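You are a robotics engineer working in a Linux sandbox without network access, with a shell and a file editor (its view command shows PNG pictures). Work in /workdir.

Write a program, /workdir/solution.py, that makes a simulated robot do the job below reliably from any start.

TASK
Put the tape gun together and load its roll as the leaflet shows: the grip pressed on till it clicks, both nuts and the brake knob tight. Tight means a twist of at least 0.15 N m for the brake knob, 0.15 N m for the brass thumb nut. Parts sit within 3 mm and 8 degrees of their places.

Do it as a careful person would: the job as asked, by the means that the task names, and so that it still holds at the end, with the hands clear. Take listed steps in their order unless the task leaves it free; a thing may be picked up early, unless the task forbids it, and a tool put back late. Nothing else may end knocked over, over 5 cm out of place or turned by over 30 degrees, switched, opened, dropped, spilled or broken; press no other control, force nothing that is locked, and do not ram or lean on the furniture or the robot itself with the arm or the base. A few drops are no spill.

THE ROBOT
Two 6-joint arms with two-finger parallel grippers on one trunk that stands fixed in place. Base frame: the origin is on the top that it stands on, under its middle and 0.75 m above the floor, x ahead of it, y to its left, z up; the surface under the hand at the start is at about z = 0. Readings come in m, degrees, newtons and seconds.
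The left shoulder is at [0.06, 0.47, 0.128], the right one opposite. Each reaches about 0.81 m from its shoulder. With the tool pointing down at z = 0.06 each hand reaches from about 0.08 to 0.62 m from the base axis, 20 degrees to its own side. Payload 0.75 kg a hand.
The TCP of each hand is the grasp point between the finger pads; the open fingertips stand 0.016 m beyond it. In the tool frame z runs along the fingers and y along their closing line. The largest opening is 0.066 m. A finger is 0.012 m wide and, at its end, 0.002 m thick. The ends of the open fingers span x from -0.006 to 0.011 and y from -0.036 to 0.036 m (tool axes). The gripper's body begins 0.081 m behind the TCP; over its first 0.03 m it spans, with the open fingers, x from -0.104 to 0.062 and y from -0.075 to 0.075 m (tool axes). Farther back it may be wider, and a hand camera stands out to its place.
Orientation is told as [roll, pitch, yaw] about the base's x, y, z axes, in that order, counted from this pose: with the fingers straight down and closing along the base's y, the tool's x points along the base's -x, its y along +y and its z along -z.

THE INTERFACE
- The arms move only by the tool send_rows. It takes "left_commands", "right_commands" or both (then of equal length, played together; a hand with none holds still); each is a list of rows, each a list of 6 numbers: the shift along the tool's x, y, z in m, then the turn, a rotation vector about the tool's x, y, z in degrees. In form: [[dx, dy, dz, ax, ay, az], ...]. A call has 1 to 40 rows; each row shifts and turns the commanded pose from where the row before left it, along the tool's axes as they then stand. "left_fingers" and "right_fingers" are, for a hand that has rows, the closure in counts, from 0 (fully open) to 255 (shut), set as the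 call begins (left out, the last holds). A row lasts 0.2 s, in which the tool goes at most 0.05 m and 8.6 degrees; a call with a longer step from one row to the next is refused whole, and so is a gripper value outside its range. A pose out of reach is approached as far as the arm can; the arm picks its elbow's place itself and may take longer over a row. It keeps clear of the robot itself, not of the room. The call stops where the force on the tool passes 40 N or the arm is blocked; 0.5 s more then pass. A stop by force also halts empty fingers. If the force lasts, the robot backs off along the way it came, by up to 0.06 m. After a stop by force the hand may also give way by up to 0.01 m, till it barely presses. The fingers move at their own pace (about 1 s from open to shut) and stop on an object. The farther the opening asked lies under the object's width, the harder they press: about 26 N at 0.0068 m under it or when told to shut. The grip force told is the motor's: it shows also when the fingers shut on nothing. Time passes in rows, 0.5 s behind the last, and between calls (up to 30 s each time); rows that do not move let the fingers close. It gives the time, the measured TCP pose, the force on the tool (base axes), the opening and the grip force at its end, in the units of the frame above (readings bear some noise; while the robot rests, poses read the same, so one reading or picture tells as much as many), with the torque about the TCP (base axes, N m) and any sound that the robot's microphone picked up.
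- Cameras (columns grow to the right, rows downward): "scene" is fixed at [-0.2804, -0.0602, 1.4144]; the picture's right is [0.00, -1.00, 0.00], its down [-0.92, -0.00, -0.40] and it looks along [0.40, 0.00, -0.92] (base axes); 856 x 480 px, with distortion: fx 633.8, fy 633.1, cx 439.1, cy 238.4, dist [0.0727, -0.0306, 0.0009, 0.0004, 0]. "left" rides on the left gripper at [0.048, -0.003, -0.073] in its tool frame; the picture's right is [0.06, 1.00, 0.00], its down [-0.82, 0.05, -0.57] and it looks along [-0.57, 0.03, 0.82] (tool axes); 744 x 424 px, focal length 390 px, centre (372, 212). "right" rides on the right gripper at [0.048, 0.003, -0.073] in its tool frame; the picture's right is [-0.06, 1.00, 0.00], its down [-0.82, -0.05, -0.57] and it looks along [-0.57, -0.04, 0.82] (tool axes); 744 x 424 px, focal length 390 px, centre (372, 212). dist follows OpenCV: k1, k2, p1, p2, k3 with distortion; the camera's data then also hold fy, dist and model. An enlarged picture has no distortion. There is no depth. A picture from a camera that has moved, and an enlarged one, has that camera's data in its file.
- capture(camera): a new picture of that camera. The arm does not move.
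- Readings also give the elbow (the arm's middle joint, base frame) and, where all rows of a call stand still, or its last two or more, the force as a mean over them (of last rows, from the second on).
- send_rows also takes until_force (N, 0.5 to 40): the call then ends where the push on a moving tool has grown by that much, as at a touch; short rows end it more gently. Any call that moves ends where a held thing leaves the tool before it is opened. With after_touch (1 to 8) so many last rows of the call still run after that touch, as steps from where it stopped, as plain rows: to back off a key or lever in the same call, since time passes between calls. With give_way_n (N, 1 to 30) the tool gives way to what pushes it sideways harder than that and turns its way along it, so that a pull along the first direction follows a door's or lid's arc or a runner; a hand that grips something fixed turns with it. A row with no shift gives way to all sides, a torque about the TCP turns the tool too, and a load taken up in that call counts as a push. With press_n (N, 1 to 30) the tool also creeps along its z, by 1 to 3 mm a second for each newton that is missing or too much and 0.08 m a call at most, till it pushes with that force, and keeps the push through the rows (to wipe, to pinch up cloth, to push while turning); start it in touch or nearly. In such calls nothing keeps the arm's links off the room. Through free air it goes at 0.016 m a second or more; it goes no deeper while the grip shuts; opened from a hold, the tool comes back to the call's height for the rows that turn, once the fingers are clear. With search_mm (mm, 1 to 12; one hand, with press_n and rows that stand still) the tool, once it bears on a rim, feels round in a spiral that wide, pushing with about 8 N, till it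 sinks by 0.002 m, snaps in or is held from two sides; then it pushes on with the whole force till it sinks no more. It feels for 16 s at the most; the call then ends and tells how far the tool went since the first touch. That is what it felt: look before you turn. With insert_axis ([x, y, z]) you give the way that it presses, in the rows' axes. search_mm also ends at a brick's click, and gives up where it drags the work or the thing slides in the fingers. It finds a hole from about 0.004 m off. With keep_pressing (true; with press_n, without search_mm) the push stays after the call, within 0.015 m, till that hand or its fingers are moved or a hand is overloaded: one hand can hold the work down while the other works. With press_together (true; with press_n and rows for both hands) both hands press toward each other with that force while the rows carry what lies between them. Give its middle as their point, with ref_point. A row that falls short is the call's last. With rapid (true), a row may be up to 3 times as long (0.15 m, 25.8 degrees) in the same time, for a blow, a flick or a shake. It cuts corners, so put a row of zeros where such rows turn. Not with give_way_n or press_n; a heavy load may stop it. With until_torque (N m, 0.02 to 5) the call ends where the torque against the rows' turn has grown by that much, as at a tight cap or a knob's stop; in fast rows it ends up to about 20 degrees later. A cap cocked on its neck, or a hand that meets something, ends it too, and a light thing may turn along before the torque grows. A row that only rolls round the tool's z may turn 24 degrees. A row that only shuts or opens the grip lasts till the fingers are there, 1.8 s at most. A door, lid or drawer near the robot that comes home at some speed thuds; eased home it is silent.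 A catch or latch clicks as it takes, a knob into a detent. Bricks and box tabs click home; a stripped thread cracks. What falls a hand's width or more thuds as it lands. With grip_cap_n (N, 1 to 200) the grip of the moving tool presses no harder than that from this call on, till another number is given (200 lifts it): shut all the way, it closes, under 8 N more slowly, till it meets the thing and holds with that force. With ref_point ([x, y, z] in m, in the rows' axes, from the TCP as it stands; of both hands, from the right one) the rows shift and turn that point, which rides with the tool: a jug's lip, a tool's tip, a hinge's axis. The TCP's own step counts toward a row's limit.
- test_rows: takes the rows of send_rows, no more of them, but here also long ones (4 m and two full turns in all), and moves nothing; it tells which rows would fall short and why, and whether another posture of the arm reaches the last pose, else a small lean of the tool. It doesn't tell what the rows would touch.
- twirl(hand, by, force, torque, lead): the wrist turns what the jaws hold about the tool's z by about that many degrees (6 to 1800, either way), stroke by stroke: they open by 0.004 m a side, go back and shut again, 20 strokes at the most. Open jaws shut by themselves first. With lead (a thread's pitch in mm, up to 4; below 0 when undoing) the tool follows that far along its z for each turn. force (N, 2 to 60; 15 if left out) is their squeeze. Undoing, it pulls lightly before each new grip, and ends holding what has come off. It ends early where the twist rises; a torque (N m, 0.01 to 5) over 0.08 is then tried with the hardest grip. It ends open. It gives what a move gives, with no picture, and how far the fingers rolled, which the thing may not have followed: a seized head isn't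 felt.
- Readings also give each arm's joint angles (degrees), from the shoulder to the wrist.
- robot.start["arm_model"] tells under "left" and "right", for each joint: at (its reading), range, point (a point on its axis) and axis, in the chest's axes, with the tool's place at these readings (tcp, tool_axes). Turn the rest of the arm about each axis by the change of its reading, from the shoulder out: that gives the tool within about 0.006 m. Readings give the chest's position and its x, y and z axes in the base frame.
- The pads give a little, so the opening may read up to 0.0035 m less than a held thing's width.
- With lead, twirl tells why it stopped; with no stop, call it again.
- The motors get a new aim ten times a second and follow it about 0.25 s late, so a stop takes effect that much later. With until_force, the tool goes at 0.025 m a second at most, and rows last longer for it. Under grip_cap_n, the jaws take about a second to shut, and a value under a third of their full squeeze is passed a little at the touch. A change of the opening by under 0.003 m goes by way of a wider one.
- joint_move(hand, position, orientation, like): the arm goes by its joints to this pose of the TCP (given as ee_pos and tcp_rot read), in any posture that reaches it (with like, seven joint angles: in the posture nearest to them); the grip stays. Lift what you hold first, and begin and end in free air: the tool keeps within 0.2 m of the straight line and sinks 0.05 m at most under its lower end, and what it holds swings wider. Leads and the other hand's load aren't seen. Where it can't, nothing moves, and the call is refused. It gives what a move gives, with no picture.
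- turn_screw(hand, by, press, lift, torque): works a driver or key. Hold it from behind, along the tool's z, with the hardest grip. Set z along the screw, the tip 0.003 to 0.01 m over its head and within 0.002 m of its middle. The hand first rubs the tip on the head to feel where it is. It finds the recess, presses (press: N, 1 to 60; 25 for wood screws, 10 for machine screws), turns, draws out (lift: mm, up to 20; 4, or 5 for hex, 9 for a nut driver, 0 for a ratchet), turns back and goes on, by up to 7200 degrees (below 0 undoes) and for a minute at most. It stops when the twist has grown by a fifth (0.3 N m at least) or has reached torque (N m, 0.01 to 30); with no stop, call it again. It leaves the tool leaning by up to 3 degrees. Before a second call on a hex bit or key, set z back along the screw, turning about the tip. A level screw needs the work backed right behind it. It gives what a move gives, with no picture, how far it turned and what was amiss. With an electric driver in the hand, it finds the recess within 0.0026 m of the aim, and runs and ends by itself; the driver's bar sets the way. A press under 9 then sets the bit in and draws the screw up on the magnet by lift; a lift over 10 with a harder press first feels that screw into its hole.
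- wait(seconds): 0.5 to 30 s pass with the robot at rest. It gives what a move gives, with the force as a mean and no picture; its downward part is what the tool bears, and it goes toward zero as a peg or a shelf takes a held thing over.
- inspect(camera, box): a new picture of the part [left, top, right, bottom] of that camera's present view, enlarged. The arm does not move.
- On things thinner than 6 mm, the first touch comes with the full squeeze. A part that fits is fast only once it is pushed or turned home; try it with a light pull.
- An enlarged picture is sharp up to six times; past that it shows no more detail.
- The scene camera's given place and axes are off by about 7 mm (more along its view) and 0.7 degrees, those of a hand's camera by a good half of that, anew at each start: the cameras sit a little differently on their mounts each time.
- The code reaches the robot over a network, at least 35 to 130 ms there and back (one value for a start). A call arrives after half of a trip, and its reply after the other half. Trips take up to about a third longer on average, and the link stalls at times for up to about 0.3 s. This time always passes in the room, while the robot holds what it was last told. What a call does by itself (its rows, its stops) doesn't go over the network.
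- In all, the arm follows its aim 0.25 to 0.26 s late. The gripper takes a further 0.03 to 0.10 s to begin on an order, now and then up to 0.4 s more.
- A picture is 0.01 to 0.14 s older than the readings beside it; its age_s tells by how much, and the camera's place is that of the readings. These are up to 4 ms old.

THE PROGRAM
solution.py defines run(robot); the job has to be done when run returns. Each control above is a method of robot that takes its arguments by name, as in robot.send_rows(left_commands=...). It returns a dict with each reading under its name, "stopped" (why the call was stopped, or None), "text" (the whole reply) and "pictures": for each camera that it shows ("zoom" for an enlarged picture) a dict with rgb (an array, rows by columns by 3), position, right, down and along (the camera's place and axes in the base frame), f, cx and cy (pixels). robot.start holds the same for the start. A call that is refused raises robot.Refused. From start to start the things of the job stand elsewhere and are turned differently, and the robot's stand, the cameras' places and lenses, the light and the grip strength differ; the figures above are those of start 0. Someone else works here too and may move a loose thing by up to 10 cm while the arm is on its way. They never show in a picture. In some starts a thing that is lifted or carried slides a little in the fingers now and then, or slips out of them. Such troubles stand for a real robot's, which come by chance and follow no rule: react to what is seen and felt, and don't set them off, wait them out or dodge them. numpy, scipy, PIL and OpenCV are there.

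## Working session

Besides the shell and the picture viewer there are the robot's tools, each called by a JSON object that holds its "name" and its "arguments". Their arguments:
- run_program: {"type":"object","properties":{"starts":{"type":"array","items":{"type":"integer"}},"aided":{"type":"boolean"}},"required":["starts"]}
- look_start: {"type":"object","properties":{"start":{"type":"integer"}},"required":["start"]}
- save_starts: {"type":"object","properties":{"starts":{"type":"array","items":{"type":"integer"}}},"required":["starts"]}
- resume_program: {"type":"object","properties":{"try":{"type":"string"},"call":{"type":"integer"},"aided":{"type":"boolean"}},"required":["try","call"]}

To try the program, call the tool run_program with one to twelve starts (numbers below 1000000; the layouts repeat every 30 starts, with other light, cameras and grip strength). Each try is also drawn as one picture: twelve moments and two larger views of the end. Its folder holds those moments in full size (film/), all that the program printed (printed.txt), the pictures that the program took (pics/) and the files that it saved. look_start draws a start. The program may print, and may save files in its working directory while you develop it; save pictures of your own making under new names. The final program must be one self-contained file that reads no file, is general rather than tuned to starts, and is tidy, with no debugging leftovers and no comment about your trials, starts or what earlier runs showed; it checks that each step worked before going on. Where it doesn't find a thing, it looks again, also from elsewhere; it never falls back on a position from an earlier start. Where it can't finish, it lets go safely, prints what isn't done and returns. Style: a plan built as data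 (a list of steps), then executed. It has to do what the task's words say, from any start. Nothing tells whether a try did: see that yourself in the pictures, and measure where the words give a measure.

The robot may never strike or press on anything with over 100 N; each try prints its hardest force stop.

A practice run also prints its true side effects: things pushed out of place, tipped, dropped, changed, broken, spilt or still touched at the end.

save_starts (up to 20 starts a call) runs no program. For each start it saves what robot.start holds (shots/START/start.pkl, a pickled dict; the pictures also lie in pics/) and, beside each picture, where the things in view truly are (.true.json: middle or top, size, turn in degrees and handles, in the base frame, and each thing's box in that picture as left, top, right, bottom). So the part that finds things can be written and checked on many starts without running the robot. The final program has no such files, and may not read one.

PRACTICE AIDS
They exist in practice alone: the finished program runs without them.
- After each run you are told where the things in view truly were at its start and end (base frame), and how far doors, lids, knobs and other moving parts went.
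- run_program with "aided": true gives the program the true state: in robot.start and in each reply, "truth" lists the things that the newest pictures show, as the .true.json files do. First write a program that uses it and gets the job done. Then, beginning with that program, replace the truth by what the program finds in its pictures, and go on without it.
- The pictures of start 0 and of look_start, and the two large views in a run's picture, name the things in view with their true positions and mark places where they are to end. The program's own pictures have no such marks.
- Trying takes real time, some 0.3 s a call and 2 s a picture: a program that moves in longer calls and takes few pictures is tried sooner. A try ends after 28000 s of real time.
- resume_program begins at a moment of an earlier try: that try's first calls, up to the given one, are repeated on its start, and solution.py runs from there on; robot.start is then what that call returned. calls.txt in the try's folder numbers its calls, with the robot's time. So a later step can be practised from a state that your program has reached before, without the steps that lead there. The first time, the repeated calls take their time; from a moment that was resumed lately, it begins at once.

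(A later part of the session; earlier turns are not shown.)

{"name": "run_program", "arguments": {"starts": [97,98,99,100,101,102,103,104,105,106,107,108]}}

```text
start 97: the program ran to its end; ended at 1518 s after 1046 calls; force stops 0; side effects: none; picture: runs/035_start97/film.png
truly, at the start (base frame, m): tape gun frame middle [0.277, 0.007, 0.048], turned -78.0 degrees; green brake washer middle [0.346, 0.21, 0.018], turned -91.0 degrees; orange roll hub middle [0.222, 0.222, 0.035], turned -91.0 degrees; brown tape roll middle [0.335, 0.335, 0.032], turned -91.0 degrees; white retaining disc middle [0.218, 0.352, 0.013], turned -91.0 degrees; brake spring middle [0.184, -0.328, 0.014], turned -93.0 degrees; black press roller middle [0.364, -0.186, 0.034], turned -93.0 degrees; white guide roller middle [0.361, -0.241, 0.034], turned -93.0 degrees; yellow tape wiper middle [0.349, -0.329, 0.034], turned -93.0 degrees; blue side bar middle [0.289, -0.202, 0.019], turned -93.0 degrees; brake knob middle [0.185, -0.275, 0.016], turned -93.0 degrees; brass thumb nut middle [0.191, -0.168, 0.015], turned -93.0 degrees; brass thumb nut middle [0.189, -0.218, 0.015], turned -93.0 degrees; red grip shell middle [0.244, -0.307, 0.016], turned -93.0 degrees; roller board middle [0.273, -0.257, 0.011], turned -93.0 degrees; reel board middle [0.283, 0.286, 0.012], turned -91.0 degrees
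truly, at the end (base frame, m): tape gun frame middle [0.278, 0.014, 0.048], turned -76.0 degrees; brown tape roll middle [0.311, 0.102, 0.035], turned -93.0 degrees; white retaining disc middle [0.312, 0.102, 0.066], turned -84.0 degrees; black press roller middle [0.215, 0.036, 0.03], turned -18.0 degrees; white guide roller middle [0.26, 0.011, 0.03], turned -107.0 degrees; yellow tape wiper middle [0.198, 0.09, 0.03], turned -75.0 degrees; blue side bar middle [0.224, 0.043, 0.06], turned -76.0 degrees; brake knob middle [0.312, 0.102, 0.091], turned -103.0 degrees; brass thumb nut middle [0.186, 0.076, 0.069], turned -113.0 degrees; brass thumb nut middle [0.26, 0.012, 0.069], turned -102.0 degrees; red grip shell middle [0.349, -0.028, 0.024], turned -76.0 degrees; reel board middle [0.277, 0.291, 0.012], turned -91.0 degrees; roller board middle [0.269, -0.26, 0.011], turned -93.0 degrees; packing tape roll middle [0.326, 0.5, 0.024], turned -73.0 degrees; small flat box lid middle [0.513, 0.43, 0.034], turned to -0.0 degrees (shut 0.0, open 170.0); free end of the full spare tape roll middle [0.074, 0.689, 0.234], turned to 0.0 degrees (shut -10.0, open 178.0)
truly, parts that move: gashed adapter box lid turns from 0 (shut) to 170 (open) degrees: -0 at the start, -0 to -0 on the way, -0 at the end; flat adapter box lid turns from 0 (shut) to 170 (open) degrees: -0 at the start, -0 to -0 on the way, -0 at the end; small flat box lid turns from 0 (shut) to 170 (open) degrees: -0 at the start, -0 to -0 on the way, -0 at the end; free end of the full spare tape roll turns from -10 (shut) to 178 (open) degrees: 0 at the start, 0 to 0 on the way, 0 at the end
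The tape gun is together.

start 98: the program ran to its end; ended at 1672 s after 1111 calls; force stops 0; side effects: none; picture: runs/035_start98/film.png
truly, at the start (base frame, m): tape gun frame middle [0.29, -0.012, 0.048], turned -89.0 degrees; green brake washer middle [0.32, 0.2, 0.018], turned -98.0 degrees; orange roll hub middle [0.198, 0.226, 0.035], turned -98.0 degrees; brown tape roll middle [0.324, 0.325, 0.032], turned -98.0 degrees; white retaining disc middle [0.209, 0.356, 0.013], turned -98.0 degrees; brake spring middle [0.194, -0.34, 0.014], turned -89.0 degrees; black press roller middle [0.364, -0.187, 0.034], turned -89.0 degrees; white guide roller middle [0.365, -0.242, 0.034], turned -89.0 degrees; yellow tape wiper middle [0.359, -0.331, 0.034], turned -89.0 degrees; blue side bar middle [0.29, -0.208, 0.019], turned -89.0 degrees; brake knob middle [0.191, -0.287, 0.016], turned -89.0 degrees; brass thumb nut middle [0.191, -0.18, 0.015], turned -89.0 degrees; brass thumb nut middle [0.192, -0.23, 0.015], turned -89.0 degrees; red grip shell middle [0.253, -0.316, 0.016], turned -89.0 degrees; roller board middle [0.278, -0.263, 0.011], turned -89.0 degrees; reel board middle [0.266, 0.283, 0.012], turned -98.0 degrees
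truly, at the end (base frame, m): tape gun frame middle [0.292, -0.01, 0.048], turned -81.0 degrees; brown tape roll middle [0.333, 0.075, 0.035], turned -89.0 degrees; white retaining disc middle [0.333, 0.074, 0.066], turned -89.0 degrees; brake spring middle [0.333, 0.074, 0.077], turned -82.0 degrees; black press roller middle [0.231, 0.017, 0.03], turned 1.0 degrees; white guide roller middle [0.274, -0.011, 0.03], turned -25.0 degrees; yellow tape wiper middle [0.219, 0.073, 0.03], turned -81.0 degrees; blue side bar middle [0.241, 0.025, 0.06], turned -81.0 degrees; brake knob middle [0.334, 0.074, 0.091], turned -105.0 degrees; brass thumb nut middle [0.274, -0.011, 0.069], turned -103.0 degrees; brass thumb nut middle [0.206, 0.059, 0.069], turned -99.0 degrees; red grip shell middle [0.36, -0.058, 0.024], turned -81.0 degrees; reel board middle [0.262, 0.287, 0.012], turned -99.0 degrees; roller board middle [0.271, -0.272, 0.011], turned -89.0 degrees; packing tape roll middle [0.354, 0.511, 0.024], turned -84.0 degrees; small flat box lid middle [0.513, 0.43, 0.034], turned to -0.0 degrees (shut 0.0, open 170.0)
truly, parts that move: gashed adapter box lid turns from 0 (shut) to 170 (open) degrees: -0 at the start, -0 to -0 on the way, -0 at the end; small flat box lid turns from 0 (shut) to 170 (open) degrees: -0 at the start, -0 to -0 on the way, -0 at the end
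The tape gun is together.

start 99: the program ran to its end; ended at 1850 s after 1230 calls; force stops 0; side effects: none; picture: runs/035_start99/film.png
truly, at the start (base frame, m): tape gun frame middle [0.283, 0.013, 0.048], turned -94.0 degrees; green brake washer middle [0.389, 0.204, 0.018], turned -90.0 degrees; orange roll hub middle [0.264, 0.215, 0.035], turned -90.0 degrees; brown tape roll middle [0.377, 0.329, 0.032], turned -90.0 degrees; white retaining disc middle [0.259, 0.345, 0.013], turned -90.0 degrees; brake spring middle [0.179, -0.342, 0.014], turned -87.0 degrees; black press roller middle [0.345, -0.184, 0.034], turned -87.0 degrees; white guide roller middle [0.347, -0.239, 0.034], turned -87.0 degrees; yellow tape wiper middle [0.343, -0.329, 0.034], turned -87.0 degrees; blue side bar middle [0.272, -0.208, 0.019], turned -87.0 degrees; brake knob middle [0.174, -0.289, 0.016], turned -87.0 degrees; brass thumb nut middle [0.172, -0.182, 0.015], turned -87.0 degrees; brass thumb nut middle [0.174, -0.232, 0.015], turned -87.0 degrees; red grip shell middle [0.237, -0.316, 0.016], turned -87.0 degrees; tape gun leaflet middle [0.535, -0.355, 0.133], turned -79.0 degrees; roller board middle [0.26, -0.263, 0.011], turned -87.0 degrees
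truly, at the end (base frame, m): tape gun frame middle [0.287, 0.024, 0.048], turned -97.0 degrees; brown tape roll middle [0.349, 0.095, 0.035], turned -52.0 degrees; white retaining disc middle [0.349, 0.095, 0.066], turned -75.0 degrees; brake spring middle [0.349, 0.094, 0.077], turned -81.0 degrees; black press roller middle [0.235, 0.068, 0.03], turned -88.0 degrees; white guide roller middle [0.269, 0.028, 0.03], turned -77.0 degrees; yellow tape wiper middle [0.238, 0.123, 0.03], turned -96.0 degrees; blue side bar middle [0.245, 0.072, 0.06], turned -97.0 degrees; brake knob middle [0.349, 0.094, 0.091], turned -122.0 degrees; brass thumb nut middle [0.222, 0.114, 0.069], turned -102.0 degrees; brass thumb nut middle [0.269, 0.028, 0.069], turned -99.0 degrees; red grip shell middle [0.338, -0.04, 0.024], turned -97.0 degrees; roller board middle [0.258, -0.265, 0.011], turned -88.0 degrees; reel board middle [0.32, 0.283, 0.012], turned -90.0 degrees; packing tape roll middle [0.304, 0.514, 0.024], turned -90.0 degrees; tape gun leaflet middle [0.535, -0.355, 0.133], turned -79.0 degrees
truly, parts that move: gashed adapter box lid turns from 0 (shut) to 170 (open) degrees: -0 at the start, -0 to -0 on the way, -0 at the end; flat adapter box lid turns from 0 (shut) to 170 (open) degrees: -0 at the start, -0 to -0 on the way, -0 at the end; small flat box lid turns from 0 (shut) to 170 (open) degrees: -0 at the start, -0 to -0 on the way, -0 at the end
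put the retaining disc on: the left arm was stopped: stopped in row 1 (left hand): the held thing left the tool; the commanded pose is now the measured one
The tape gun is together.

start 100: the program ran to its end; ended at 1562 s after 1059 calls; force stops 0; side effects: none; picture: runs/035_start100/film.png
truly, at the start (base frame, m): tape gun frame middle [0.255, -0.005, 0.048], turned -89.0 degrees; green brake washer middle [0.367, 0.198, 0.018], turned -95.0 degrees; orange roll hub middle [0.244, 0.219, 0.035], turned -95.0 degrees; brown tape roll middle [0.365, 0.324, 0.032], turned -95.0 degrees; white retaining disc middle [0.248, 0.349, 0.013], turned -95.0 degrees; brake spring middle [0.184, -0.343, 0.014], turned -89.0 degrees; black press roller middle [0.354, -0.19, 0.034], turned -89.0 degrees; white guide roller middle [0.355, -0.245, 0.034], turned -89.0 degrees; yellow tape wiper middle [0.349, -0.335, 0.034], turned -89.0 degrees; blue side bar middle [0.281, -0.212, 0.019], turned -89.0 degrees; brake knob middle [0.181, -0.29, 0.016], turned -89.0 degrees; brass thumb nut middle [0.181, -0.183, 0.015], turned -89.0 degrees; brass thumb nut middle [0.182, -0.233, 0.015], turned -89.0 degrees; red grip shell middle [0.242, -0.319, 0.016], turned -89.0 degrees; roller board middle [0.268, -0.267, 0.011], turned -89.0 degrees; tape gun leaflet middle [0.554, -0.33, 0.133], turned -88.0 degrees
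truly, at the end (base frame, m): tape gun frame middle [0.262, -0.001, 0.048], turned -86.0 degrees; brown tape roll middle [0.312, 0.079, 0.035], turned -107.0 degrees; white retaining disc middle [0.311, 0.079, 0.066], turned -91.0 degrees; brake spring middle [0.311, 0.079, 0.077], turned -86.0 degrees; black press roller middle [0.204, 0.032, 0.03], turned -100.0 degrees; white guide roller middle [0.245, 0.0, 0.03], turned -102.0 degrees; yellow tape wiper middle [0.197, 0.087, 0.03], turned -86.0 degrees; blue side bar middle [0.214, 0.038, 0.06], turned -86.0 degrees; brake knob middle [0.311, 0.08, 0.091], turned -113.0 degrees; brass thumb nut middle [0.183, 0.075, 0.069], turned -105.0 degrees; brass thumb nut middle [0.244, 0.0, 0.069], turned 102.0 degrees; red grip shell middle [0.325, -0.055, 0.024], turned -86.0 degrees; roller board middle [0.262, -0.271, 0.011], turned -89.0 degrees; reel board middle [0.304, 0.283, 0.012], turned -95.0 degrees; tape gun leaflet middle [0.554, -0.33, 0.133], turned -88.0 degrees; long box lid middle [0.596, 0.304, 0.079], turned to -0.0 degrees (shut 0.0, open 170.0)
truly, parts that move: gashed adapter box lid turns from 0 (shut) to 170 (open) degrees: -0 at the start, -0 to -0 on the way, -0 at the end; flat adapter box lid turns from 0 (shut) to 170 (open) degrees: -0 at the start, -0 to -0 on the way, -0 at the end; small flat box lid turns from 0 (shut) to 170 (open) degrees: -0 at the start, -0 to -0 on the way, -0 at the end; long box lid turns from 0 (shut) to 170 (open) degrees: -0 at the start, -0 to -0 on the way, -0 at the end
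The tape gun is together.

start 101: the program ran to its end; ended at 1774 s after 1196 calls; force stops 0; side effects: none; picture: runs/035_start101/film.png
truly, at the start (base frame, m): tape gun frame middle [0.288, 0.006, 0.048], turned -87.0 degrees; green brake washer middle [0.353, 0.195, 0.018], turned -100.0 degrees; orange roll hub middle [0.232, 0.227, 0.035], turned -100.0 degrees; brown tape roll middle [0.363, 0.32, 0.032], turned -100.0 degrees; white retaining disc middle [0.249, 0.356, 0.013], turned -100.0 degrees; brake spring middle [0.191, -0.338, 0.014], turned -88.0 degrees; black press roller middle [0.358, -0.181, 0.034], turned -88.0 degrees; white guide roller middle [0.36, -0.236, 0.034], turned -88.0 degrees; yellow tape wiper middle [0.356, -0.326, 0.034], turned -88.0 degrees; blue side bar middle [0.285, -0.204, 0.019], turned -88.0 degrees; brake knob middle [0.187, -0.285, 0.016], turned -88.0 degrees; brass thumb nut middle [0.185, -0.178, 0.015], turned -88.0 degrees; brass thumb nut middle [0.187, -0.228, 0.015], turned -88.0 degrees; red grip shell middle [0.249, -0.313, 0.016], turned -88.0 degrees; roller board middle [0.273, -0.26, 0.011], turned -88.0 degrees; tape gun leaflet middle [0.527, -0.249, 0.133], turned -87.0 degrees
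truly, at the end (base frame, m): tape gun frame middle [0.284, 0.012, 0.048], turned -84.0 degrees; brown tape roll middle [0.33, 0.094, 0.035], turned -110.0 degrees; white retaining disc middle [0.329, 0.094, 0.066], turned -96.0 degrees; brake spring middle [0.329, 0.094, 0.077], turned -69.0 degrees; black press roller middle [0.224, 0.043, 0.03], turned -97.0 degrees; white guide roller middle [0.266, 0.012, 0.03], turned -96.0 degrees; yellow tape wiper middle [0.215, 0.098, 0.03], turned -84.0 degrees; blue side bar middle [0.233, 0.049, 0.06], turned -84.0 degrees; brake knob middle [0.329, 0.094, 0.091], turned -107.0 degrees; brass thumb nut middle [0.202, 0.086, 0.069], turned -106.0 degrees; brass thumb nut middle [0.266, 0.012, 0.069], turned -103.0 degrees; red grip shell middle [0.349, -0.039, 0.024], turned -84.0 degrees; roller board middle [0.271, -0.266, 0.011], turned -87.0 degrees; reel board middle [0.298, 0.286, 0.012], turned -101.0 degrees; tape gun leaflet middle [0.527, -0.249, 0.133], turned -87.0 degrees; long box lid middle [0.596, 0.304, 0.079], turned to -0.0 degrees (shut 0.0, open 170.0)
truly, parts that move: gashed adapter box lid turns from 0 (shut) to 170 (open) degrees: -0 at the start, -0 to -0 on the way, -0 at the end; flat adapter box lid turns from 0 (shut) to 170 (open) degrees: -0 at the start, -0 to -0 on the way, -0 at the end; small flat box lid turns from 0 (shut) to 170 (open) degrees: -0 at the start, -0 to -0 on the way, -0 at the end; long box lid turns from 0 (shut) to 170 (open) degrees: -0 at the start, -0 to -0 on the way, -0 at the end
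The tape gun is together.

start 102: the program ran to its end; ended at 1444 s after 989 calls; force stops 0; side effects: none; picture: runs/035_start102/film.png
truly, at the start (base frame, m): tape gun frame middle [0.252, -0.004, 0.048], turned -78.0 degrees; green brake washer middle [0.328, 0.201, 0.018], turned -95.0 degrees; orange roll hub middle [0.205, 0.222, 0.035], turned -95.0 degrees; brown tape roll middle [0.327, 0.326, 0.032], turned -95.0 degrees; white retaining disc middle [0.211, 0.352, 0.013], turned -95.0 degrees; brake spring middle [0.2, -0.34, 0.014], turned -90.0 degrees; black press roller middle [0.373, -0.19, 0.034], turned -90.0 degrees; white guide roller middle [0.373, -0.245, 0.034], turned -90.0 degrees; yellow tape wiper middle [0.365, -0.334, 0.034], turned -90.0 degrees; blue side bar middle [0.299, -0.21, 0.019], turned -90.0 degrees; brake knob middle [0.198, -0.287, 0.016], turned -90.0 degrees; brass thumb nut middle [0.2, -0.18, 0.015], turned -90.0 degrees; brass thumb nut middle [0.2, -0.23, 0.015], turned -90.0 degrees; red grip shell middle [0.259, -0.317, 0.016], turned -90.0 degrees; roller board middle [0.285, -0.265, 0.011], turned -90.0 degrees; reel board middle [0.27, 0.281, 0.012], turned -95.0 degrees
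truly, at the end (base frame, m): tape gun frame middle [0.258, 0.006, 0.048], turned -78.0 degrees; brown tape roll middle [0.295, 0.093, 0.035], turned -84.0 degrees; white retaining disc middle [0.294, 0.092, 0.066], turned -85.0 degrees; black press roller middle [0.196, 0.029, 0.03], turned -4.0 degrees; white guide roller middle [0.24, 0.003, 0.03], turned -23.0 degrees; yellow tape wiper middle [0.181, 0.084, 0.03], turned -78.0 degrees; blue side bar middle [0.205, 0.036, 0.06], turned -78.0 degrees; brake knob middle [0.295, 0.092, 0.091], turned -105.0 degrees; brass thumb nut middle [0.169, 0.07, 0.069], turned -100.0 degrees; brass thumb nut middle [0.24, 0.004, 0.069], turned -101.0 degrees; red grip shell middle [0.328, -0.038, 0.024], turned -77.0 degrees; reel board middle [0.268, 0.285, 0.012], turned -97.0 degrees; roller board middle [0.277, -0.271, 0.011], turned -91.0 degrees; packing tape roll middle [0.334, 0.498, 0.024], turned -94.0 degrees; tape gun leaflet middle [0.545, -0.336, 0.133], turned -91.0 degrees; small flat box lid middle [0.513, 0.43, 0.034], turned to -0.0 degrees (shut 0.0, open 170.0)
truly, parts that move: gashed adapter box lid turns from 0 (shut) to 170 (open) degrees: -0 at the start, -0 to -0 on the way, -0 at the end; flat adapter box lid turns from 0 (shut) to 170 (open) degrees: -0 at the start, -0 to -0 on the way, -0 at the end; small flat box lid turns from 0 (shut) to 170 (open) degrees: -0 at the start, -0 to -0 on the way, -0 at the end
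The tape gun is together.

start 103: the program ran to its end; ended at 1725 s after 1152 calls; force stops 0; side effects: none; picture: runs/035_start103/film.png
truly, at the start (base frame, m): tape gun frame middle [0.287, -0.013, 0.048], turned -90.0 degrees; green brake washer middle [0.349, 0.194, 0.018], turned -92.0 degrees; orange roll hub middle [0.224, 0.208, 0.035], turned -92.0 degrees; brown tape roll middle [0.34, 0.319, 0.032], turned -92.0 degrees; white retaining disc middle [0.222, 0.338, 0.013], turned -92.0 degrees; black press roller middle [0.355, -0.175, 0.034], turned -88.0 degrees; white guide roller middle [0.358, -0.23, 0.034], turned -88.0 degrees; yellow tape wiper middle [0.353, -0.32, 0.034], turned -88.0 degrees; blue side bar middle [0.282, -0.198, 0.019], turned -88.0 degrees; brake knob middle [0.184, -0.279, 0.016], turned -88.0 degrees; brass thumb nut middle [0.182, -0.172, 0.015], turned -88.0 degrees; brass thumb nut middle [0.184, -0.222, 0.015], turned -88.0 degrees; red grip shell middle [0.247, -0.307, 0.016], turned -88.0 degrees; roller board middle [0.27, -0.254, 0.011], turned -88.0 degrees; gashed adapter box lid middle [0.586, 0.049, 0.048], turned to -0.0 degrees (shut 0.0, open 170.0); reel board middle [0.286, 0.271, 0.012], turned -92.0 degrees
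truly, at the end (base frame, m): tape gun frame middle [0.293, -0.012, 0.048], turned -87.0 degrees; brown tape roll middle [0.342, 0.067, 0.035], turned -88.0 degrees; white retaining disc middle [0.342, 0.069, 0.066], turned -88.0 degrees; brake spring middle [0.342, 0.068, 0.077], turned -87.0 degrees; black press roller middle [0.235, 0.022, 0.03], turned -100.0 degrees; white guide roller middle [0.275, -0.011, 0.03], turned -108.0 degrees; yellow tape wiper middle [0.229, 0.078, 0.03], turned -87.0 degrees; blue side bar middle [0.245, 0.028, 0.06], turned -87.0 degrees; brake knob middle [0.342, 0.068, 0.091], turned -109.0 degrees; brass thumb nut middle [0.214, 0.066, 0.069], turned -48.0 degrees; brass thumb nut middle [0.275, -0.011, 0.069], turned -104.0 degrees; red grip shell middle [0.355, -0.066, 0.024], turned -87.0 degrees; reel board middle [0.282, 0.275, 0.012], turned -92.0 degrees; roller board middle [0.262, -0.262, 0.011], turned -88.0 degrees; packing tape roll middle [0.349, 0.484, 0.024], turned -86.0 degrees; free end of the packing tape roll middle [0.326, 0.542, 0.024], turned to 0.0 degrees (shut -10.0, open 178.0)
truly, parts that move: gashed adapter box lid turns from 0 (shut) to 170 (open) degrees: -0 at the start, -0 to -0 on the way, -0 at the end; free end of the packing tape roll turns from -10 (shut) to 178 (open) degrees: 0 at the start, 0 to 0 on the way, 0 at the end; flat adapter box lid turns from 0 (shut) to 170 (open) degrees: -0 at the start, -0 to -0 on the way, -0 at the end; small flat box lid turns from 0 (shut) to 170 (open) degrees: -0 at the start, -0 to -0 on the way, -0 at the end
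The tape gun is together.

start 104: the program ran to its end; ended at 1764 s after 1164 calls; force stops 0; side effects: none; picture: runs/035_start104/film.png
truly, at the start (base frame, m): tape gun frame middle [0.289, -0.012, 0.048], turned -86.0 degrees; green brake washer middle [0.336, 0.185, 0.018], turned -106.0 degrees; orange roll hub middle [0.219, 0.229, 0.035], turned -106.0 degrees; brown tape roll middle [0.358, 0.308, 0.032], turned -106.0 degrees; white retaining disc middle [0.249, 0.355, 0.013], turned -106.0 degrees; brake spring middle [0.193, -0.332, 0.014], turned -90.0 degrees; black press roller middle [0.365, -0.182, 0.034], turned -90.0 degrees; white guide roller middle [0.365, -0.237, 0.034], turned -90.0 degrees; yellow tape wiper middle [0.358, -0.326, 0.034], turned -90.0 degrees; blue side bar middle [0.291, -0.202, 0.019], turned -90.0 degrees; brake knob middle [0.19, -0.279, 0.016], turned -90.0 degrees; brass thumb nut middle [0.192, -0.172, 0.015], turned -90.0 degrees; brass thumb nut middle [0.192, -0.222, 0.015], turned -90.0 degrees; red grip shell middle [0.251, -0.309, 0.016], turned -90.0 degrees; roller board middle [0.277, -0.257, 0.011], turned -90.0 degrees; reel board middle [0.295, 0.275, 0.012], turned -106.0 degrees
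truly, at the end (base frame, m): tape gun frame middle [0.292, -0.008, 0.048], turned -84.0 degrees; brown tape roll middle [0.337, 0.074, 0.035], turned -115.0 degrees; white retaining disc middle [0.337, 0.074, 0.066], turned -101.0 degrees; black press roller middle [0.232, 0.022, 0.03], turned 0.0 degrees; white guide roller middle [0.274, -0.009, 0.03], turned -32.0 degrees; yellow tape wiper middle [0.223, 0.077, 0.03], turned -84.0 degrees; blue side bar middle [0.241, 0.028, 0.06], turned -84.0 degrees; brake knob middle [0.337, 0.074, 0.091], turned -105.0 degrees; brass thumb nut middle [0.209, 0.065, 0.069], turned -107.0 degrees; brass thumb nut middle [0.273, -0.008, 0.069], turned -104.0 degrees; red grip shell middle [0.356, -0.06, 0.024], turned -84.0 degrees; reel board middle [0.291, 0.28, 0.012], turned -106.0 degrees; roller board middle [0.273, -0.26, 0.011], turned -90.0 degrees; packing tape roll middle [0.31, 0.523, 0.024], turned -88.0 degrees; small flat box lid middle [0.513, 0.43, 0.034], turned to -0.0 degrees (shut 0.0, open 170.0); tape gun leaflet middle [0.553, -0.359, 0.133], turned -89.0 degrees
truly, parts that move: gashed adapter box lid turns from 0 (shut) to 170 (open) degrees: -0 at the start, -0 to -0 on the way, -0 at the end; flat adapter box lid turns from 0 (shut) to 170 (open) degrees: -0 at the start, -0 to -0 on the way, -0 at the end; small flat box lid turns from 0 (shut) to 170 (open) degrees: -0 at the start, -0 to -0 on the way, -0 at the end; long box lid turns from 0 (shut) to 170 (open) degrees: -0 at the start, -0 to -0 on the way, -0 at the end
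put the guide roller on: the guide roller has slipped in the fingers
start the brake knob: the right arm was stopped: stopped in row 9 (right hand): the held thing left the tool; the commanded pose is now the measured one
The tape gun is together.

start 105: the program ran to its end; ended at 1676 s after 1113 calls; force stops 0; side effects: none; picture: runs/035_start105/film.png
truly, at the start (base frame, m): tape gun frame middle [0.29, -0.023, 0.048], turned -90.0 degrees; green brake washer middle [0.363, 0.205, 0.018], turned -100.0 degrees; orange roll hub middle [0.242, 0.237, 0.035], turned -100.0 degrees; brown tape roll middle [0.372, 0.331, 0.032], turned -100.0 degrees; white retaining disc middle [0.259, 0.366, 0.013], turned -100.0 degrees; brake spring middle [0.181, -0.337, 0.014], turned -93.0 degrees; black press roller middle [0.362, -0.197, 0.034], turned -93.0 degrees; white guide roller middle [0.359, -0.251, 0.034], turned -93.0 degrees; yellow tape wiper middle [0.346, -0.34, 0.034], turned -93.0 degrees; blue side bar middle [0.287, -0.213, 0.019], turned -93.0 degrees; brake knob middle [0.182, -0.284, 0.016], turned -93.0 degrees; brass thumb nut middle [0.189, -0.177, 0.015], turned -93.0 degrees; brass thumb nut middle [0.187, -0.227, 0.015], turned -93.0 degrees; red grip shell middle [0.241, -0.317, 0.016], turned -93.0 degrees; roller board middle [0.27, -0.267, 0.011], turned -93.0 degrees; reel board middle [0.312, 0.291, 0.012], turned -100.0 degrees
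truly, at the end (base frame, m): tape gun frame middle [0.303, -0.011, 0.048], turned -90.0 degrees; brown tape roll middle [0.357, 0.067, 0.035], turned -72.0 degrees; white retaining disc middle [0.357, 0.067, 0.066], turned -85.0 degrees; black press roller middle [0.247, 0.026, 0.03], turned -18.0 degrees; white guide roller middle [0.285, -0.009, 0.03], turned -113.0 degrees; yellow tape wiper middle [0.244, 0.082, 0.03], turned -90.0 degrees; blue side bar middle [0.257, 0.031, 0.06], turned -90.0 degrees; brake knob middle [0.356, 0.066, 0.091], turned -114.0 degrees; brass thumb nut middle [0.228, 0.071, 0.069], turned -113.0 degrees; brass thumb nut middle [0.285, -0.009, 0.069], turned -114.0 degrees; red grip shell middle [0.362, -0.069, 0.024], turned -90.0 degrees; roller board middle [0.267, -0.269, 0.011], turned -93.0 degrees; reel board middle [0.309, 0.293, 0.012], turned -100.0 degrees; packing tape roll middle [0.343, 0.515, 0.024], turned -84.0 degrees; free end of the full spare tape roll middle [0.074, 0.689, 0.234], turned to 0.0 degrees (shut -10.0, open 178.0); small flat box lid middle [0.513, 0.43, 0.034], turned to -0.0 degrees (shut 0.0, open 170.0)
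truly, parts that move: gashed adapter box lid turns from 0 (shut) to 170 (open) degrees: -0 at the start, -0 to -0 on the way, -0 at the end; flat adapter box lid turns from 0 (shut) to 170 (open) degrees: -0 at the start, -0 to -0 on the way, -0 at the end; free end of the full spare tape roll turns from -10 (shut) to 178 (open) degrees: 0 at the start, 0 to 0 on the way, 0 at the end; small flat box lid turns from 0 (shut) to 170 (open) degrees: -0 at the start, -0 to -0 on the way, -0 at the end
The tape gun is together.

start 106: the program ran to its end; ended at 1723 s after 1113 calls; force stops 0; side effects: none; picture: runs/035_start106/film.png
truly, at the start (base frame, m): tape gun frame middle [0.241, 0.003, 0.048], turned -87.0 degrees; green brake washer middle [0.345, 0.191, 0.018], turned -99.0 degrees; orange roll hub middle [0.223, 0.221, 0.035], turned -99.0 degrees; brown tape roll middle [0.352, 0.317, 0.032], turned -99.0 degrees; white retaining disc middle [0.237, 0.35, 0.013], turned -99.0 degrees; brake spring middle [0.182, -0.338, 0.014], turned -91.0 degrees; black press roller middle [0.357, -0.19, 0.034], turned -91.0 degrees; white guide roller middle [0.356, -0.245, 0.034], turned -91.0 degrees; yellow tape wiper middle [0.347, -0.334, 0.034], turned -91.0 degrees; blue side bar middle [0.282, -0.209, 0.019], turned -91.0 degrees; brake knob middle [0.18, -0.284, 0.016], turned -91.0 degrees; brass thumb nut middle [0.184, -0.178, 0.015], turned -91.0 degrees; brass thumb nut middle [0.183, -0.228, 0.015], turned -91.0 degrees; red grip shell middle [0.241, -0.315, 0.016], turned -91.0 degrees; roller board middle [0.268, -0.263, 0.011], turned -91.0 degrees; gashed adapter box lid middle [0.586, 0.049, 0.048], turned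 to -0.0 degrees (shut 0.0, open 170.0)
truly, at the end (base frame, m): tape gun frame middle [0.243, 0.011, 0.048], turned -84.0 degrees; brown tape roll middle [0.288, 0.093, 0.035], turned -92.0 degrees; white retaining disc middle [0.288, 0.093, 0.066], turned -92.0 degrees; brake spring middle [0.288, 0.093, 0.077], turned -83.0 degrees; black press roller middle [0.183, 0.042, 0.03], turned -100.0 degrees; white guide roller middle [0.225, 0.011, 0.03], turned -116.0 degrees; yellow tape wiper middle [0.174, 0.097, 0.03], turned -83.0 degrees; blue side bar middle [0.193, 0.048, 0.06], turned -84.0 degrees; brake knob middle [0.288, 0.093, 0.091], turned -108.0 degrees; brass thumb nut middle [0.16, 0.085, 0.069], turned -105.0 degrees; brass thumb nut middle [0.224, 0.011, 0.069], turned -139.0 degrees; red grip shell middle [0.307, -0.041, 0.024], turned -84.0 degrees; reel board middle [0.287, 0.28, 0.012], turned -99.0 degrees; roller board middle [0.264, -0.267, 0.011], turned -91.0 degrees; tape gun leaflet middle [0.529, -0.358, 0.133], turned -83.0 degrees; long box lid middle [0.596, 0.304, 0.079], turned to -0.0 degrees (shut 0.0, open 170.0)
truly, parts that move: gashed adapter box lid turns from 0 (shut) to 170 (open) degrees: -0 at the start, -0 to -0 on the way, -0 at the end; flat adapter box lid turns from 0 (shut) to 170 (open) degrees: -0 at the start, -0 to -0 on the way, -0 at the end; long box lid turns from 0 (shut) to 170 (open) degrees: -0 at the start, -0 to -0 on the way, -0 at the end
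The tape gun is together.

start 107: the program ran to its end; ended at 1551 s after 1052 calls; force stops 0; side effects: none; picture: runs/035_start107/film.png
truly, at the start (base frame, m): tape gun frame middle [0.248, 0.004, 0.048], turned -86.0 degrees; green brake washer middle [0.329, 0.203, 0.018], turned -94.0 degrees; orange roll hub middle [0.205, 0.222, 0.035], turned -94.0 degrees; brown tape roll middle [0.325, 0.329, 0.032], turned -94.0 degrees; white retaining disc middle [0.209, 0.352, 0.013], turned -94.0 degrees; brake spring middle [0.194, -0.333, 0.014], turned -92.0 degrees; black press roller middle [0.372, -0.19, 0.034], turned -92.0 degrees; white guide roller middle [0.37, -0.245, 0.034], turned -92.0 degrees; yellow tape wiper middle [0.359, -0.334, 0.034], turned -92.0 degrees; blue side bar middle [0.297, -0.207, 0.019], turned -92.0 degrees; brake knob middle [0.194, -0.28, 0.016], turned -92.0 degrees; brass thumb nut middle [0.2, -0.174, 0.015], turned -92.0 degrees; brass thumb nut middle [0.198, -0.224, 0.015], turned -92.0 degrees; red grip shell middle [0.254, -0.313, 0.016], turned -92.0 degrees; roller board middle [0.281, -0.262, 0.011], turned -92.0 degrees; tape gun leaflet middle [0.561, -0.294, 0.133], turned -94.0 degrees
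truly, at the end (base frame, m): tape gun frame middle [0.253, 0.007, 0.048], turned -82.0 degrees; brown tape roll middle [0.296, 0.09, 0.035], turned -87.0 degrees; white retaining disc middle [0.295, 0.09, 0.066], turned -85.0 degrees; black press roller middle [0.192, 0.035, 0.03], turned -10.0 degrees; white guide roller middle [0.235, 0.006, 0.03], turned -26.0 degrees; yellow tape wiper middle [0.181, 0.09, 0.03], turned -81.0 degrees; blue side bar middle [0.202, 0.042, 0.06], turned -82.0 degrees; brake knob middle [0.295, 0.09, 0.091], turned -108.0 degrees; brass thumb nut middle [0.168, 0.077, 0.069], turned -96.0 degrees; brass thumb nut middle [0.235, 0.006, 0.069], turned -100.0 degrees; red grip shell middle [0.32, -0.042, 0.024], turned -82.0 degrees; reel board middle [0.265, 0.287, 0.012], turned -94.0 degrees; roller board middle [0.275, -0.268, 0.011], turned -92.0 degrees; packing tape roll middle [0.376, 0.511, 0.024], turned -81.0 degrees; small flat box lid middle [0.513, 0.43, 0.034], turned to -0.0 degrees (shut 0.0, open 170.0); tape gun leaflet middle [0.561, -0.294, 0.133], turned -94.0 degrees
truly, parts that move: gashed adapter box lid turns from 0 (shut) to 170 (open) degrees: -0 at the start, -0 to -0 on the way, -0 at the end; flat adapter box lid turns from 0 (shut) to 170 (open) degrees: -0 at the start, -0 to -0 on the way, -0 at the end; small flat box lid turns from 0 (shut) to 170 (open) degrees: -0 at the start, -0 to -0 on the way, -0 at the end
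start the second nut: the left arm was stopped: stopped in row 1 (left hand): the held thing left the tool; the commanded pose is now the measured one
The tape gun is together.

start 108: the program ran to its end; ended at 1661 s after 1133 calls; force stops 0; side effects: none; picture: runs/035_start108/film.png
truly, at the start (base frame, m): tape gun frame middle [0.284, -0.008, 0.048], turned -83.0 degrees; green brake washer middle [0.29, 0.196, 0.018], turned -98.0 degrees; orange roll hub middle [0.167, 0.224, 0.035], turned -98.0 degrees; brown tape roll middle [0.294, 0.322, 0.032], turned -98.0 degrees; white retaining disc middle [0.18, 0.353, 0.013], turned -98.0 degrees; brake spring middle [0.188, -0.344, 0.014], turned -87.0 degrees; black press roller middle [0.354, -0.187, 0.034], turned -87.0 degrees; white guide roller middle [0.357, -0.242, 0.034], turned -87.0 degrees; yellow tape wiper middle [0.353, -0.331, 0.034], turned -87.0 degrees; blue side bar middle [0.281, -0.21, 0.019], turned -87.0 degrees; brake knob middle [0.184, -0.292, 0.016], turned -87.0 degrees; brass thumb nut middle [0.181, -0.185, 0.015], turned -87.0 degrees; brass thumb nut middle [0.183, -0.235, 0.015], turned -87.0 degrees; red grip shell middle [0.246, -0.319, 0.016], turned -87.0 degrees; tape gun leaflet middle [0.573, -0.329, 0.133], turned -90.0 degrees; roller board middle [0.27, -0.266, 0.011], turned -87.0 degrees
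truly, at the end (base frame, m): tape gun frame middle [0.286, 0.005, 0.048], turned -79.0 degrees; brown tape roll middle [0.326, 0.09, 0.035], turned -86.0 degrees; white retaining disc middle [0.325, 0.091, 0.066], turned -72.0 degrees; black press roller middle [0.224, 0.031, 0.03], turned -88.0 degrees; white guide roller middle [0.268, 0.003, 0.03], turned -89.0 degrees; yellow tape wiper middle [0.211, 0.085, 0.03], turned -79.0 degrees; blue side bar middle [0.234, 0.037, 0.06], turned -79.0 degrees; brake knob middle [0.325, 0.09, 0.091], turned -106.0 degrees; brass thumb nut middle [0.198, 0.071, 0.069], turned -99.0 degrees; brass thumb nut middle [0.268, 0.003, 0.069], turned -98.0 degrees; red grip shell middle [0.355, -0.041, 0.024], turned -79.0 degrees; reel board middle [0.233, 0.283, 0.012], turned -98.0 degrees; roller board middle [0.262, -0.271, 0.011], turned -88.0 degrees; packing tape roll middle [0.334, 0.516, 0.024], turned -95.0 degrees; small flat box lid middle [0.513, 0.43, 0.034], turned to -0.0 degrees (shut 0.0, open 170.0); free end of the full spare tape roll middle [0.074, 0.689, 0.234], turned to 0.0 degrees (shut -10.0, open 178.0)
truly, parts that move: gashed adapter box lid turns from 0 (shut) to 170 (open) degrees: -0 at the start, -0 to -0 on the way, -0 at the end; flat adapter box lid turns from 0 (shut) to 170 (open) degrees: -0 at the start, -0 to -0 on the way, -0 at the end; small flat box lid turns from 0 (shut) to 170 (open) degrees: -0 at the start, -0 to -0 on the way, -0 at the end; free end of the full spare tape roll turns from -10 (shut) to 178 (open) degrees: 0 at the start, 0 to 0 on the way, 0 at the end
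put the retaining disc on: the left arm was stopped: stopped in row 10 (left hand): the held thing left the tool; the commanded pose is now the measured one
The tape gun is together.
```

```bash
cd /workdir; cp solution.py dev/final_v8.py; ls runs/035_start97 runs/035_start97/film; sed -n 1,6p runs/035_start97/calls.txt | cut -c1-250; tail -n 12 runs/035_start97/calls.txt | cut -c1-200; ls runs/035_start97/pics | tail -n 8; cat runs/035_start97/printed.txt
```

```text
runs/035_start97:
calls.txt
film
film.png
pics
printed.txt
solution.py

runs/035_start97/film:
00_0s.png
01_71s.png
02_104s.png
03_165s.png
04_260s.png
05_360s.png
06_554s.png
07_721s.png
08_890s.png
09_1098s.png
10_1283s.png
11_1518s.png
1 3.2 s send_rows
2 3.9 s joint_move
3 6.7 s send_rows
4 7.5 s joint_move
5 7.5 s capture
6 22.2 s send_rows
1035 1502.7 s joint_move
1036 1504.8 s send_rows
1037 1505.6 s joint_move
1038 1505.7 s capture
1039 1509.3 s send_rows
1040 1509.4 s capture
1041 1511.0 s send_rows
1042 1511.7 s send_rows
1043 1513.3 s send_rows
1044 1514.0 s send_rows
1045 1515.0 s send_rows
1046 1518.2 s send_rows
971_left.json
971_left.png
979_left.json
979_left.png
982_left.json
982_left.png
984_left.json
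984_left.png
The tape gun is together.
```

View /workdir/runs/035_start104/film.png

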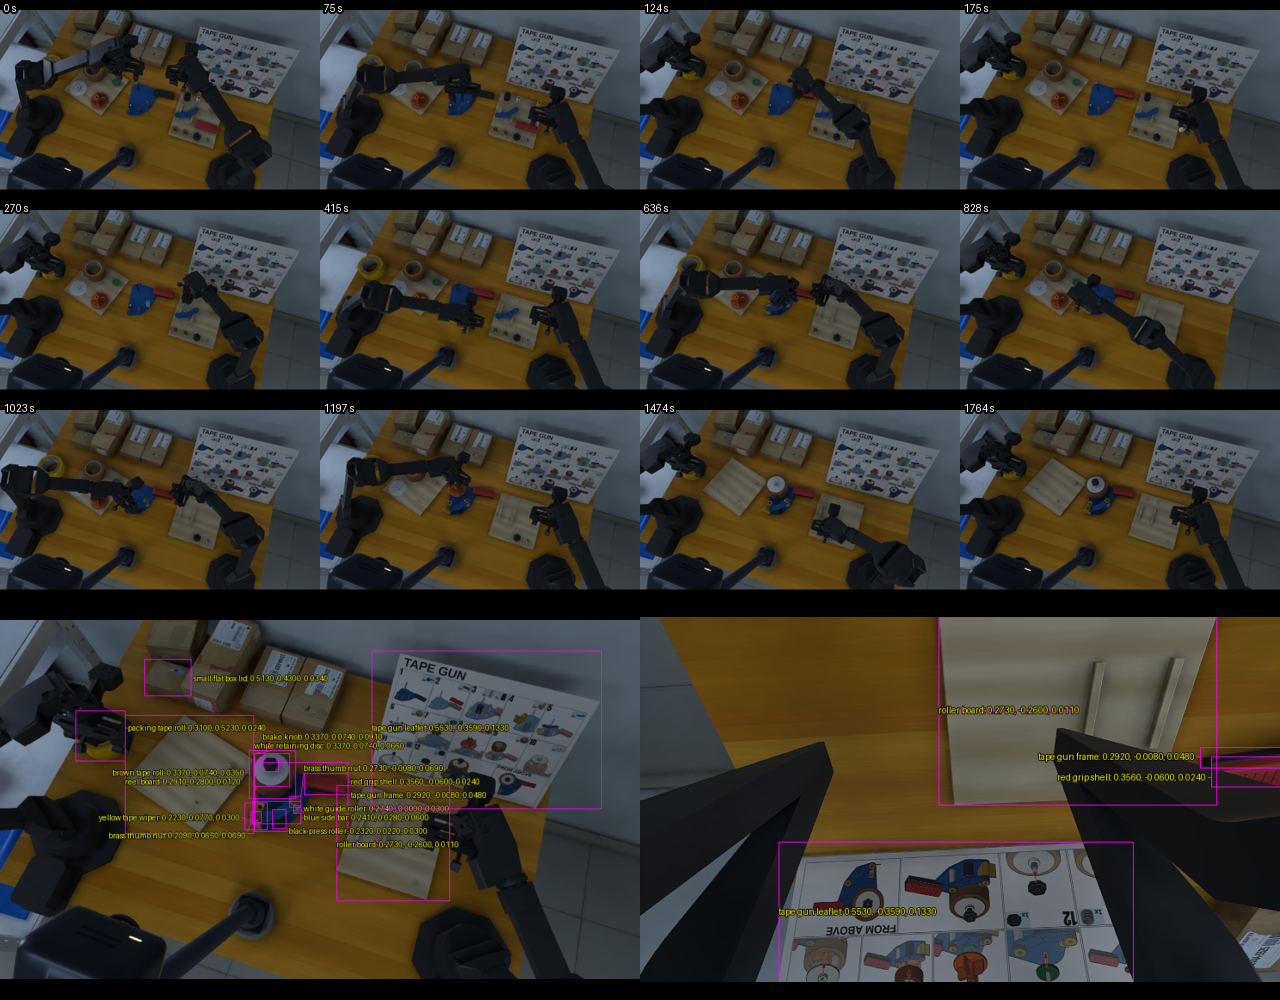

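```bash
cd /workdir; cat > /tmp/sp.py <<'EOF'
import glob,cv2,numpy as np,sys
rows=[]
for s in sys.argv[2:]:
    fs=sorted(glob.glob(f'runs/{sys.argv[1]}_start{s}/pics/*.png'),key=lambda f:int(f.split('/')[-1].split('_')[0]))
    r=[f for f in fs if 'right' in f]
    ims=[]
    for f in r[-13:-7]:
        im=cv2.imread(f).astype(float); im=(255*np.clip(im/np.percentile(im,98),0,1)**0.8).astype('uint8')[20:340,212:532]
        im=cv2.resize(im,(220,220),interpolation=cv2.INTER_AREA); cv2.putText(im,f'{s}:{f.split("/")[-1][:4]}',(2,214),0,0.45,(255,255,255),1); ims.append(im)
    rows.append(np.hstack(ims))
cv2.imwrite('/tmp/s.png',np.vstack(rows))
EOF
python3 /tmp/sp.py 035 97 102 104 105 107 108
```

```text
(no output)
```

View /tmp/s.png

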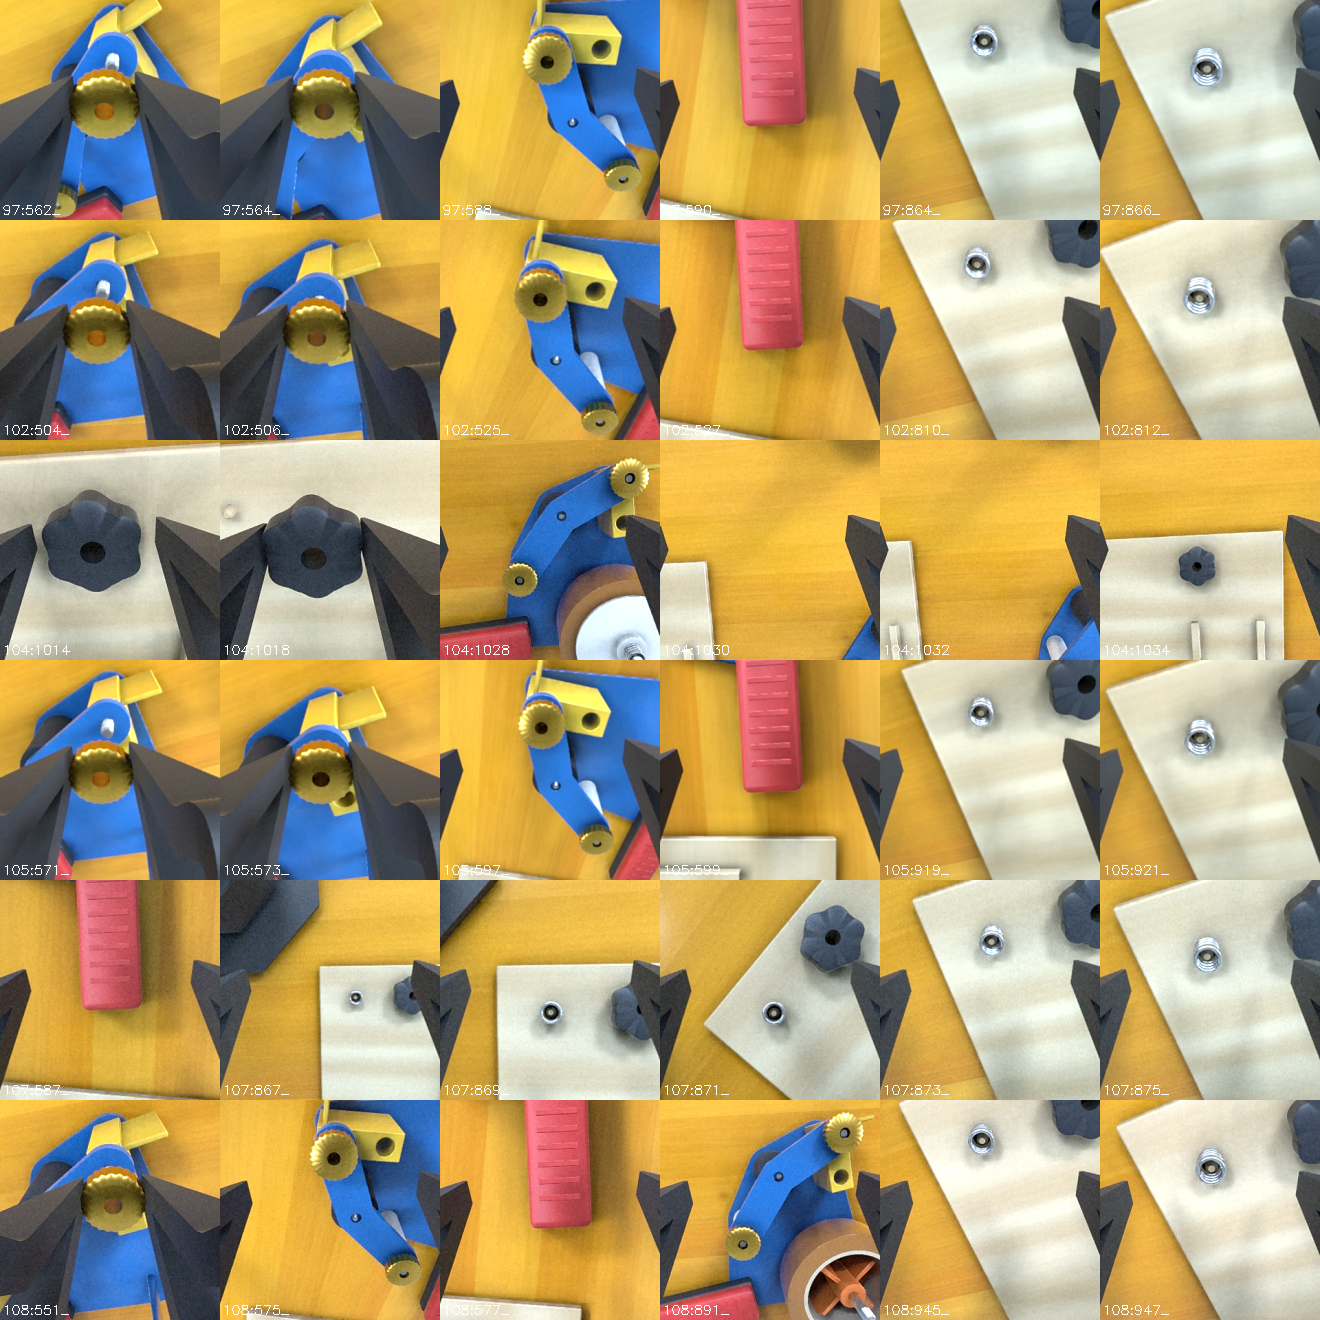

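```bash
cd /workdir; cat > /tmp/sp.py <<'EOF'
import glob,cv2,numpy as np,sys
ims=[]
for s in sys.argv[2:]:
    fs=sorted(glob.glob(f'runs/{sys.argv[1]}_start{s}/pics/*.png'),key=lambda f:int(f.split('/')[-1].split('_')[0]))
    hands=['right' in f for f in fs]
    starts=[i for i in range(1,len(fs)) if hands[i] and not hands[i-1]]
    f=fs[starts[-2]-1]
    im=cv2.imread(f).astype(float); im=(255*np.clip(im/np.percentile(im,98),0,1)**0.8).astype('uint8')[0:424,160:584]
    im=cv2.resize(im,(300,300),interpolation=cv2.INTER_AREA); cv2.putText(im,f'{s}:{f.split("/")[-1][:6]}',(2,294),0,0.45,(255,255,255),1); ims.append(im)
ims+=[ims[0]*0]*(-len(ims)%4)
cv2.imwrite('/tmp/s.png',np.vstack([np.hstack(ims[i:i+4]) for i in range(0,len(ims),4)]))
EOF
python3 /tmp/sp.py 035 97 98 99 100 101 102 103 104 105 106 107 108
```

```text
(no output)
```

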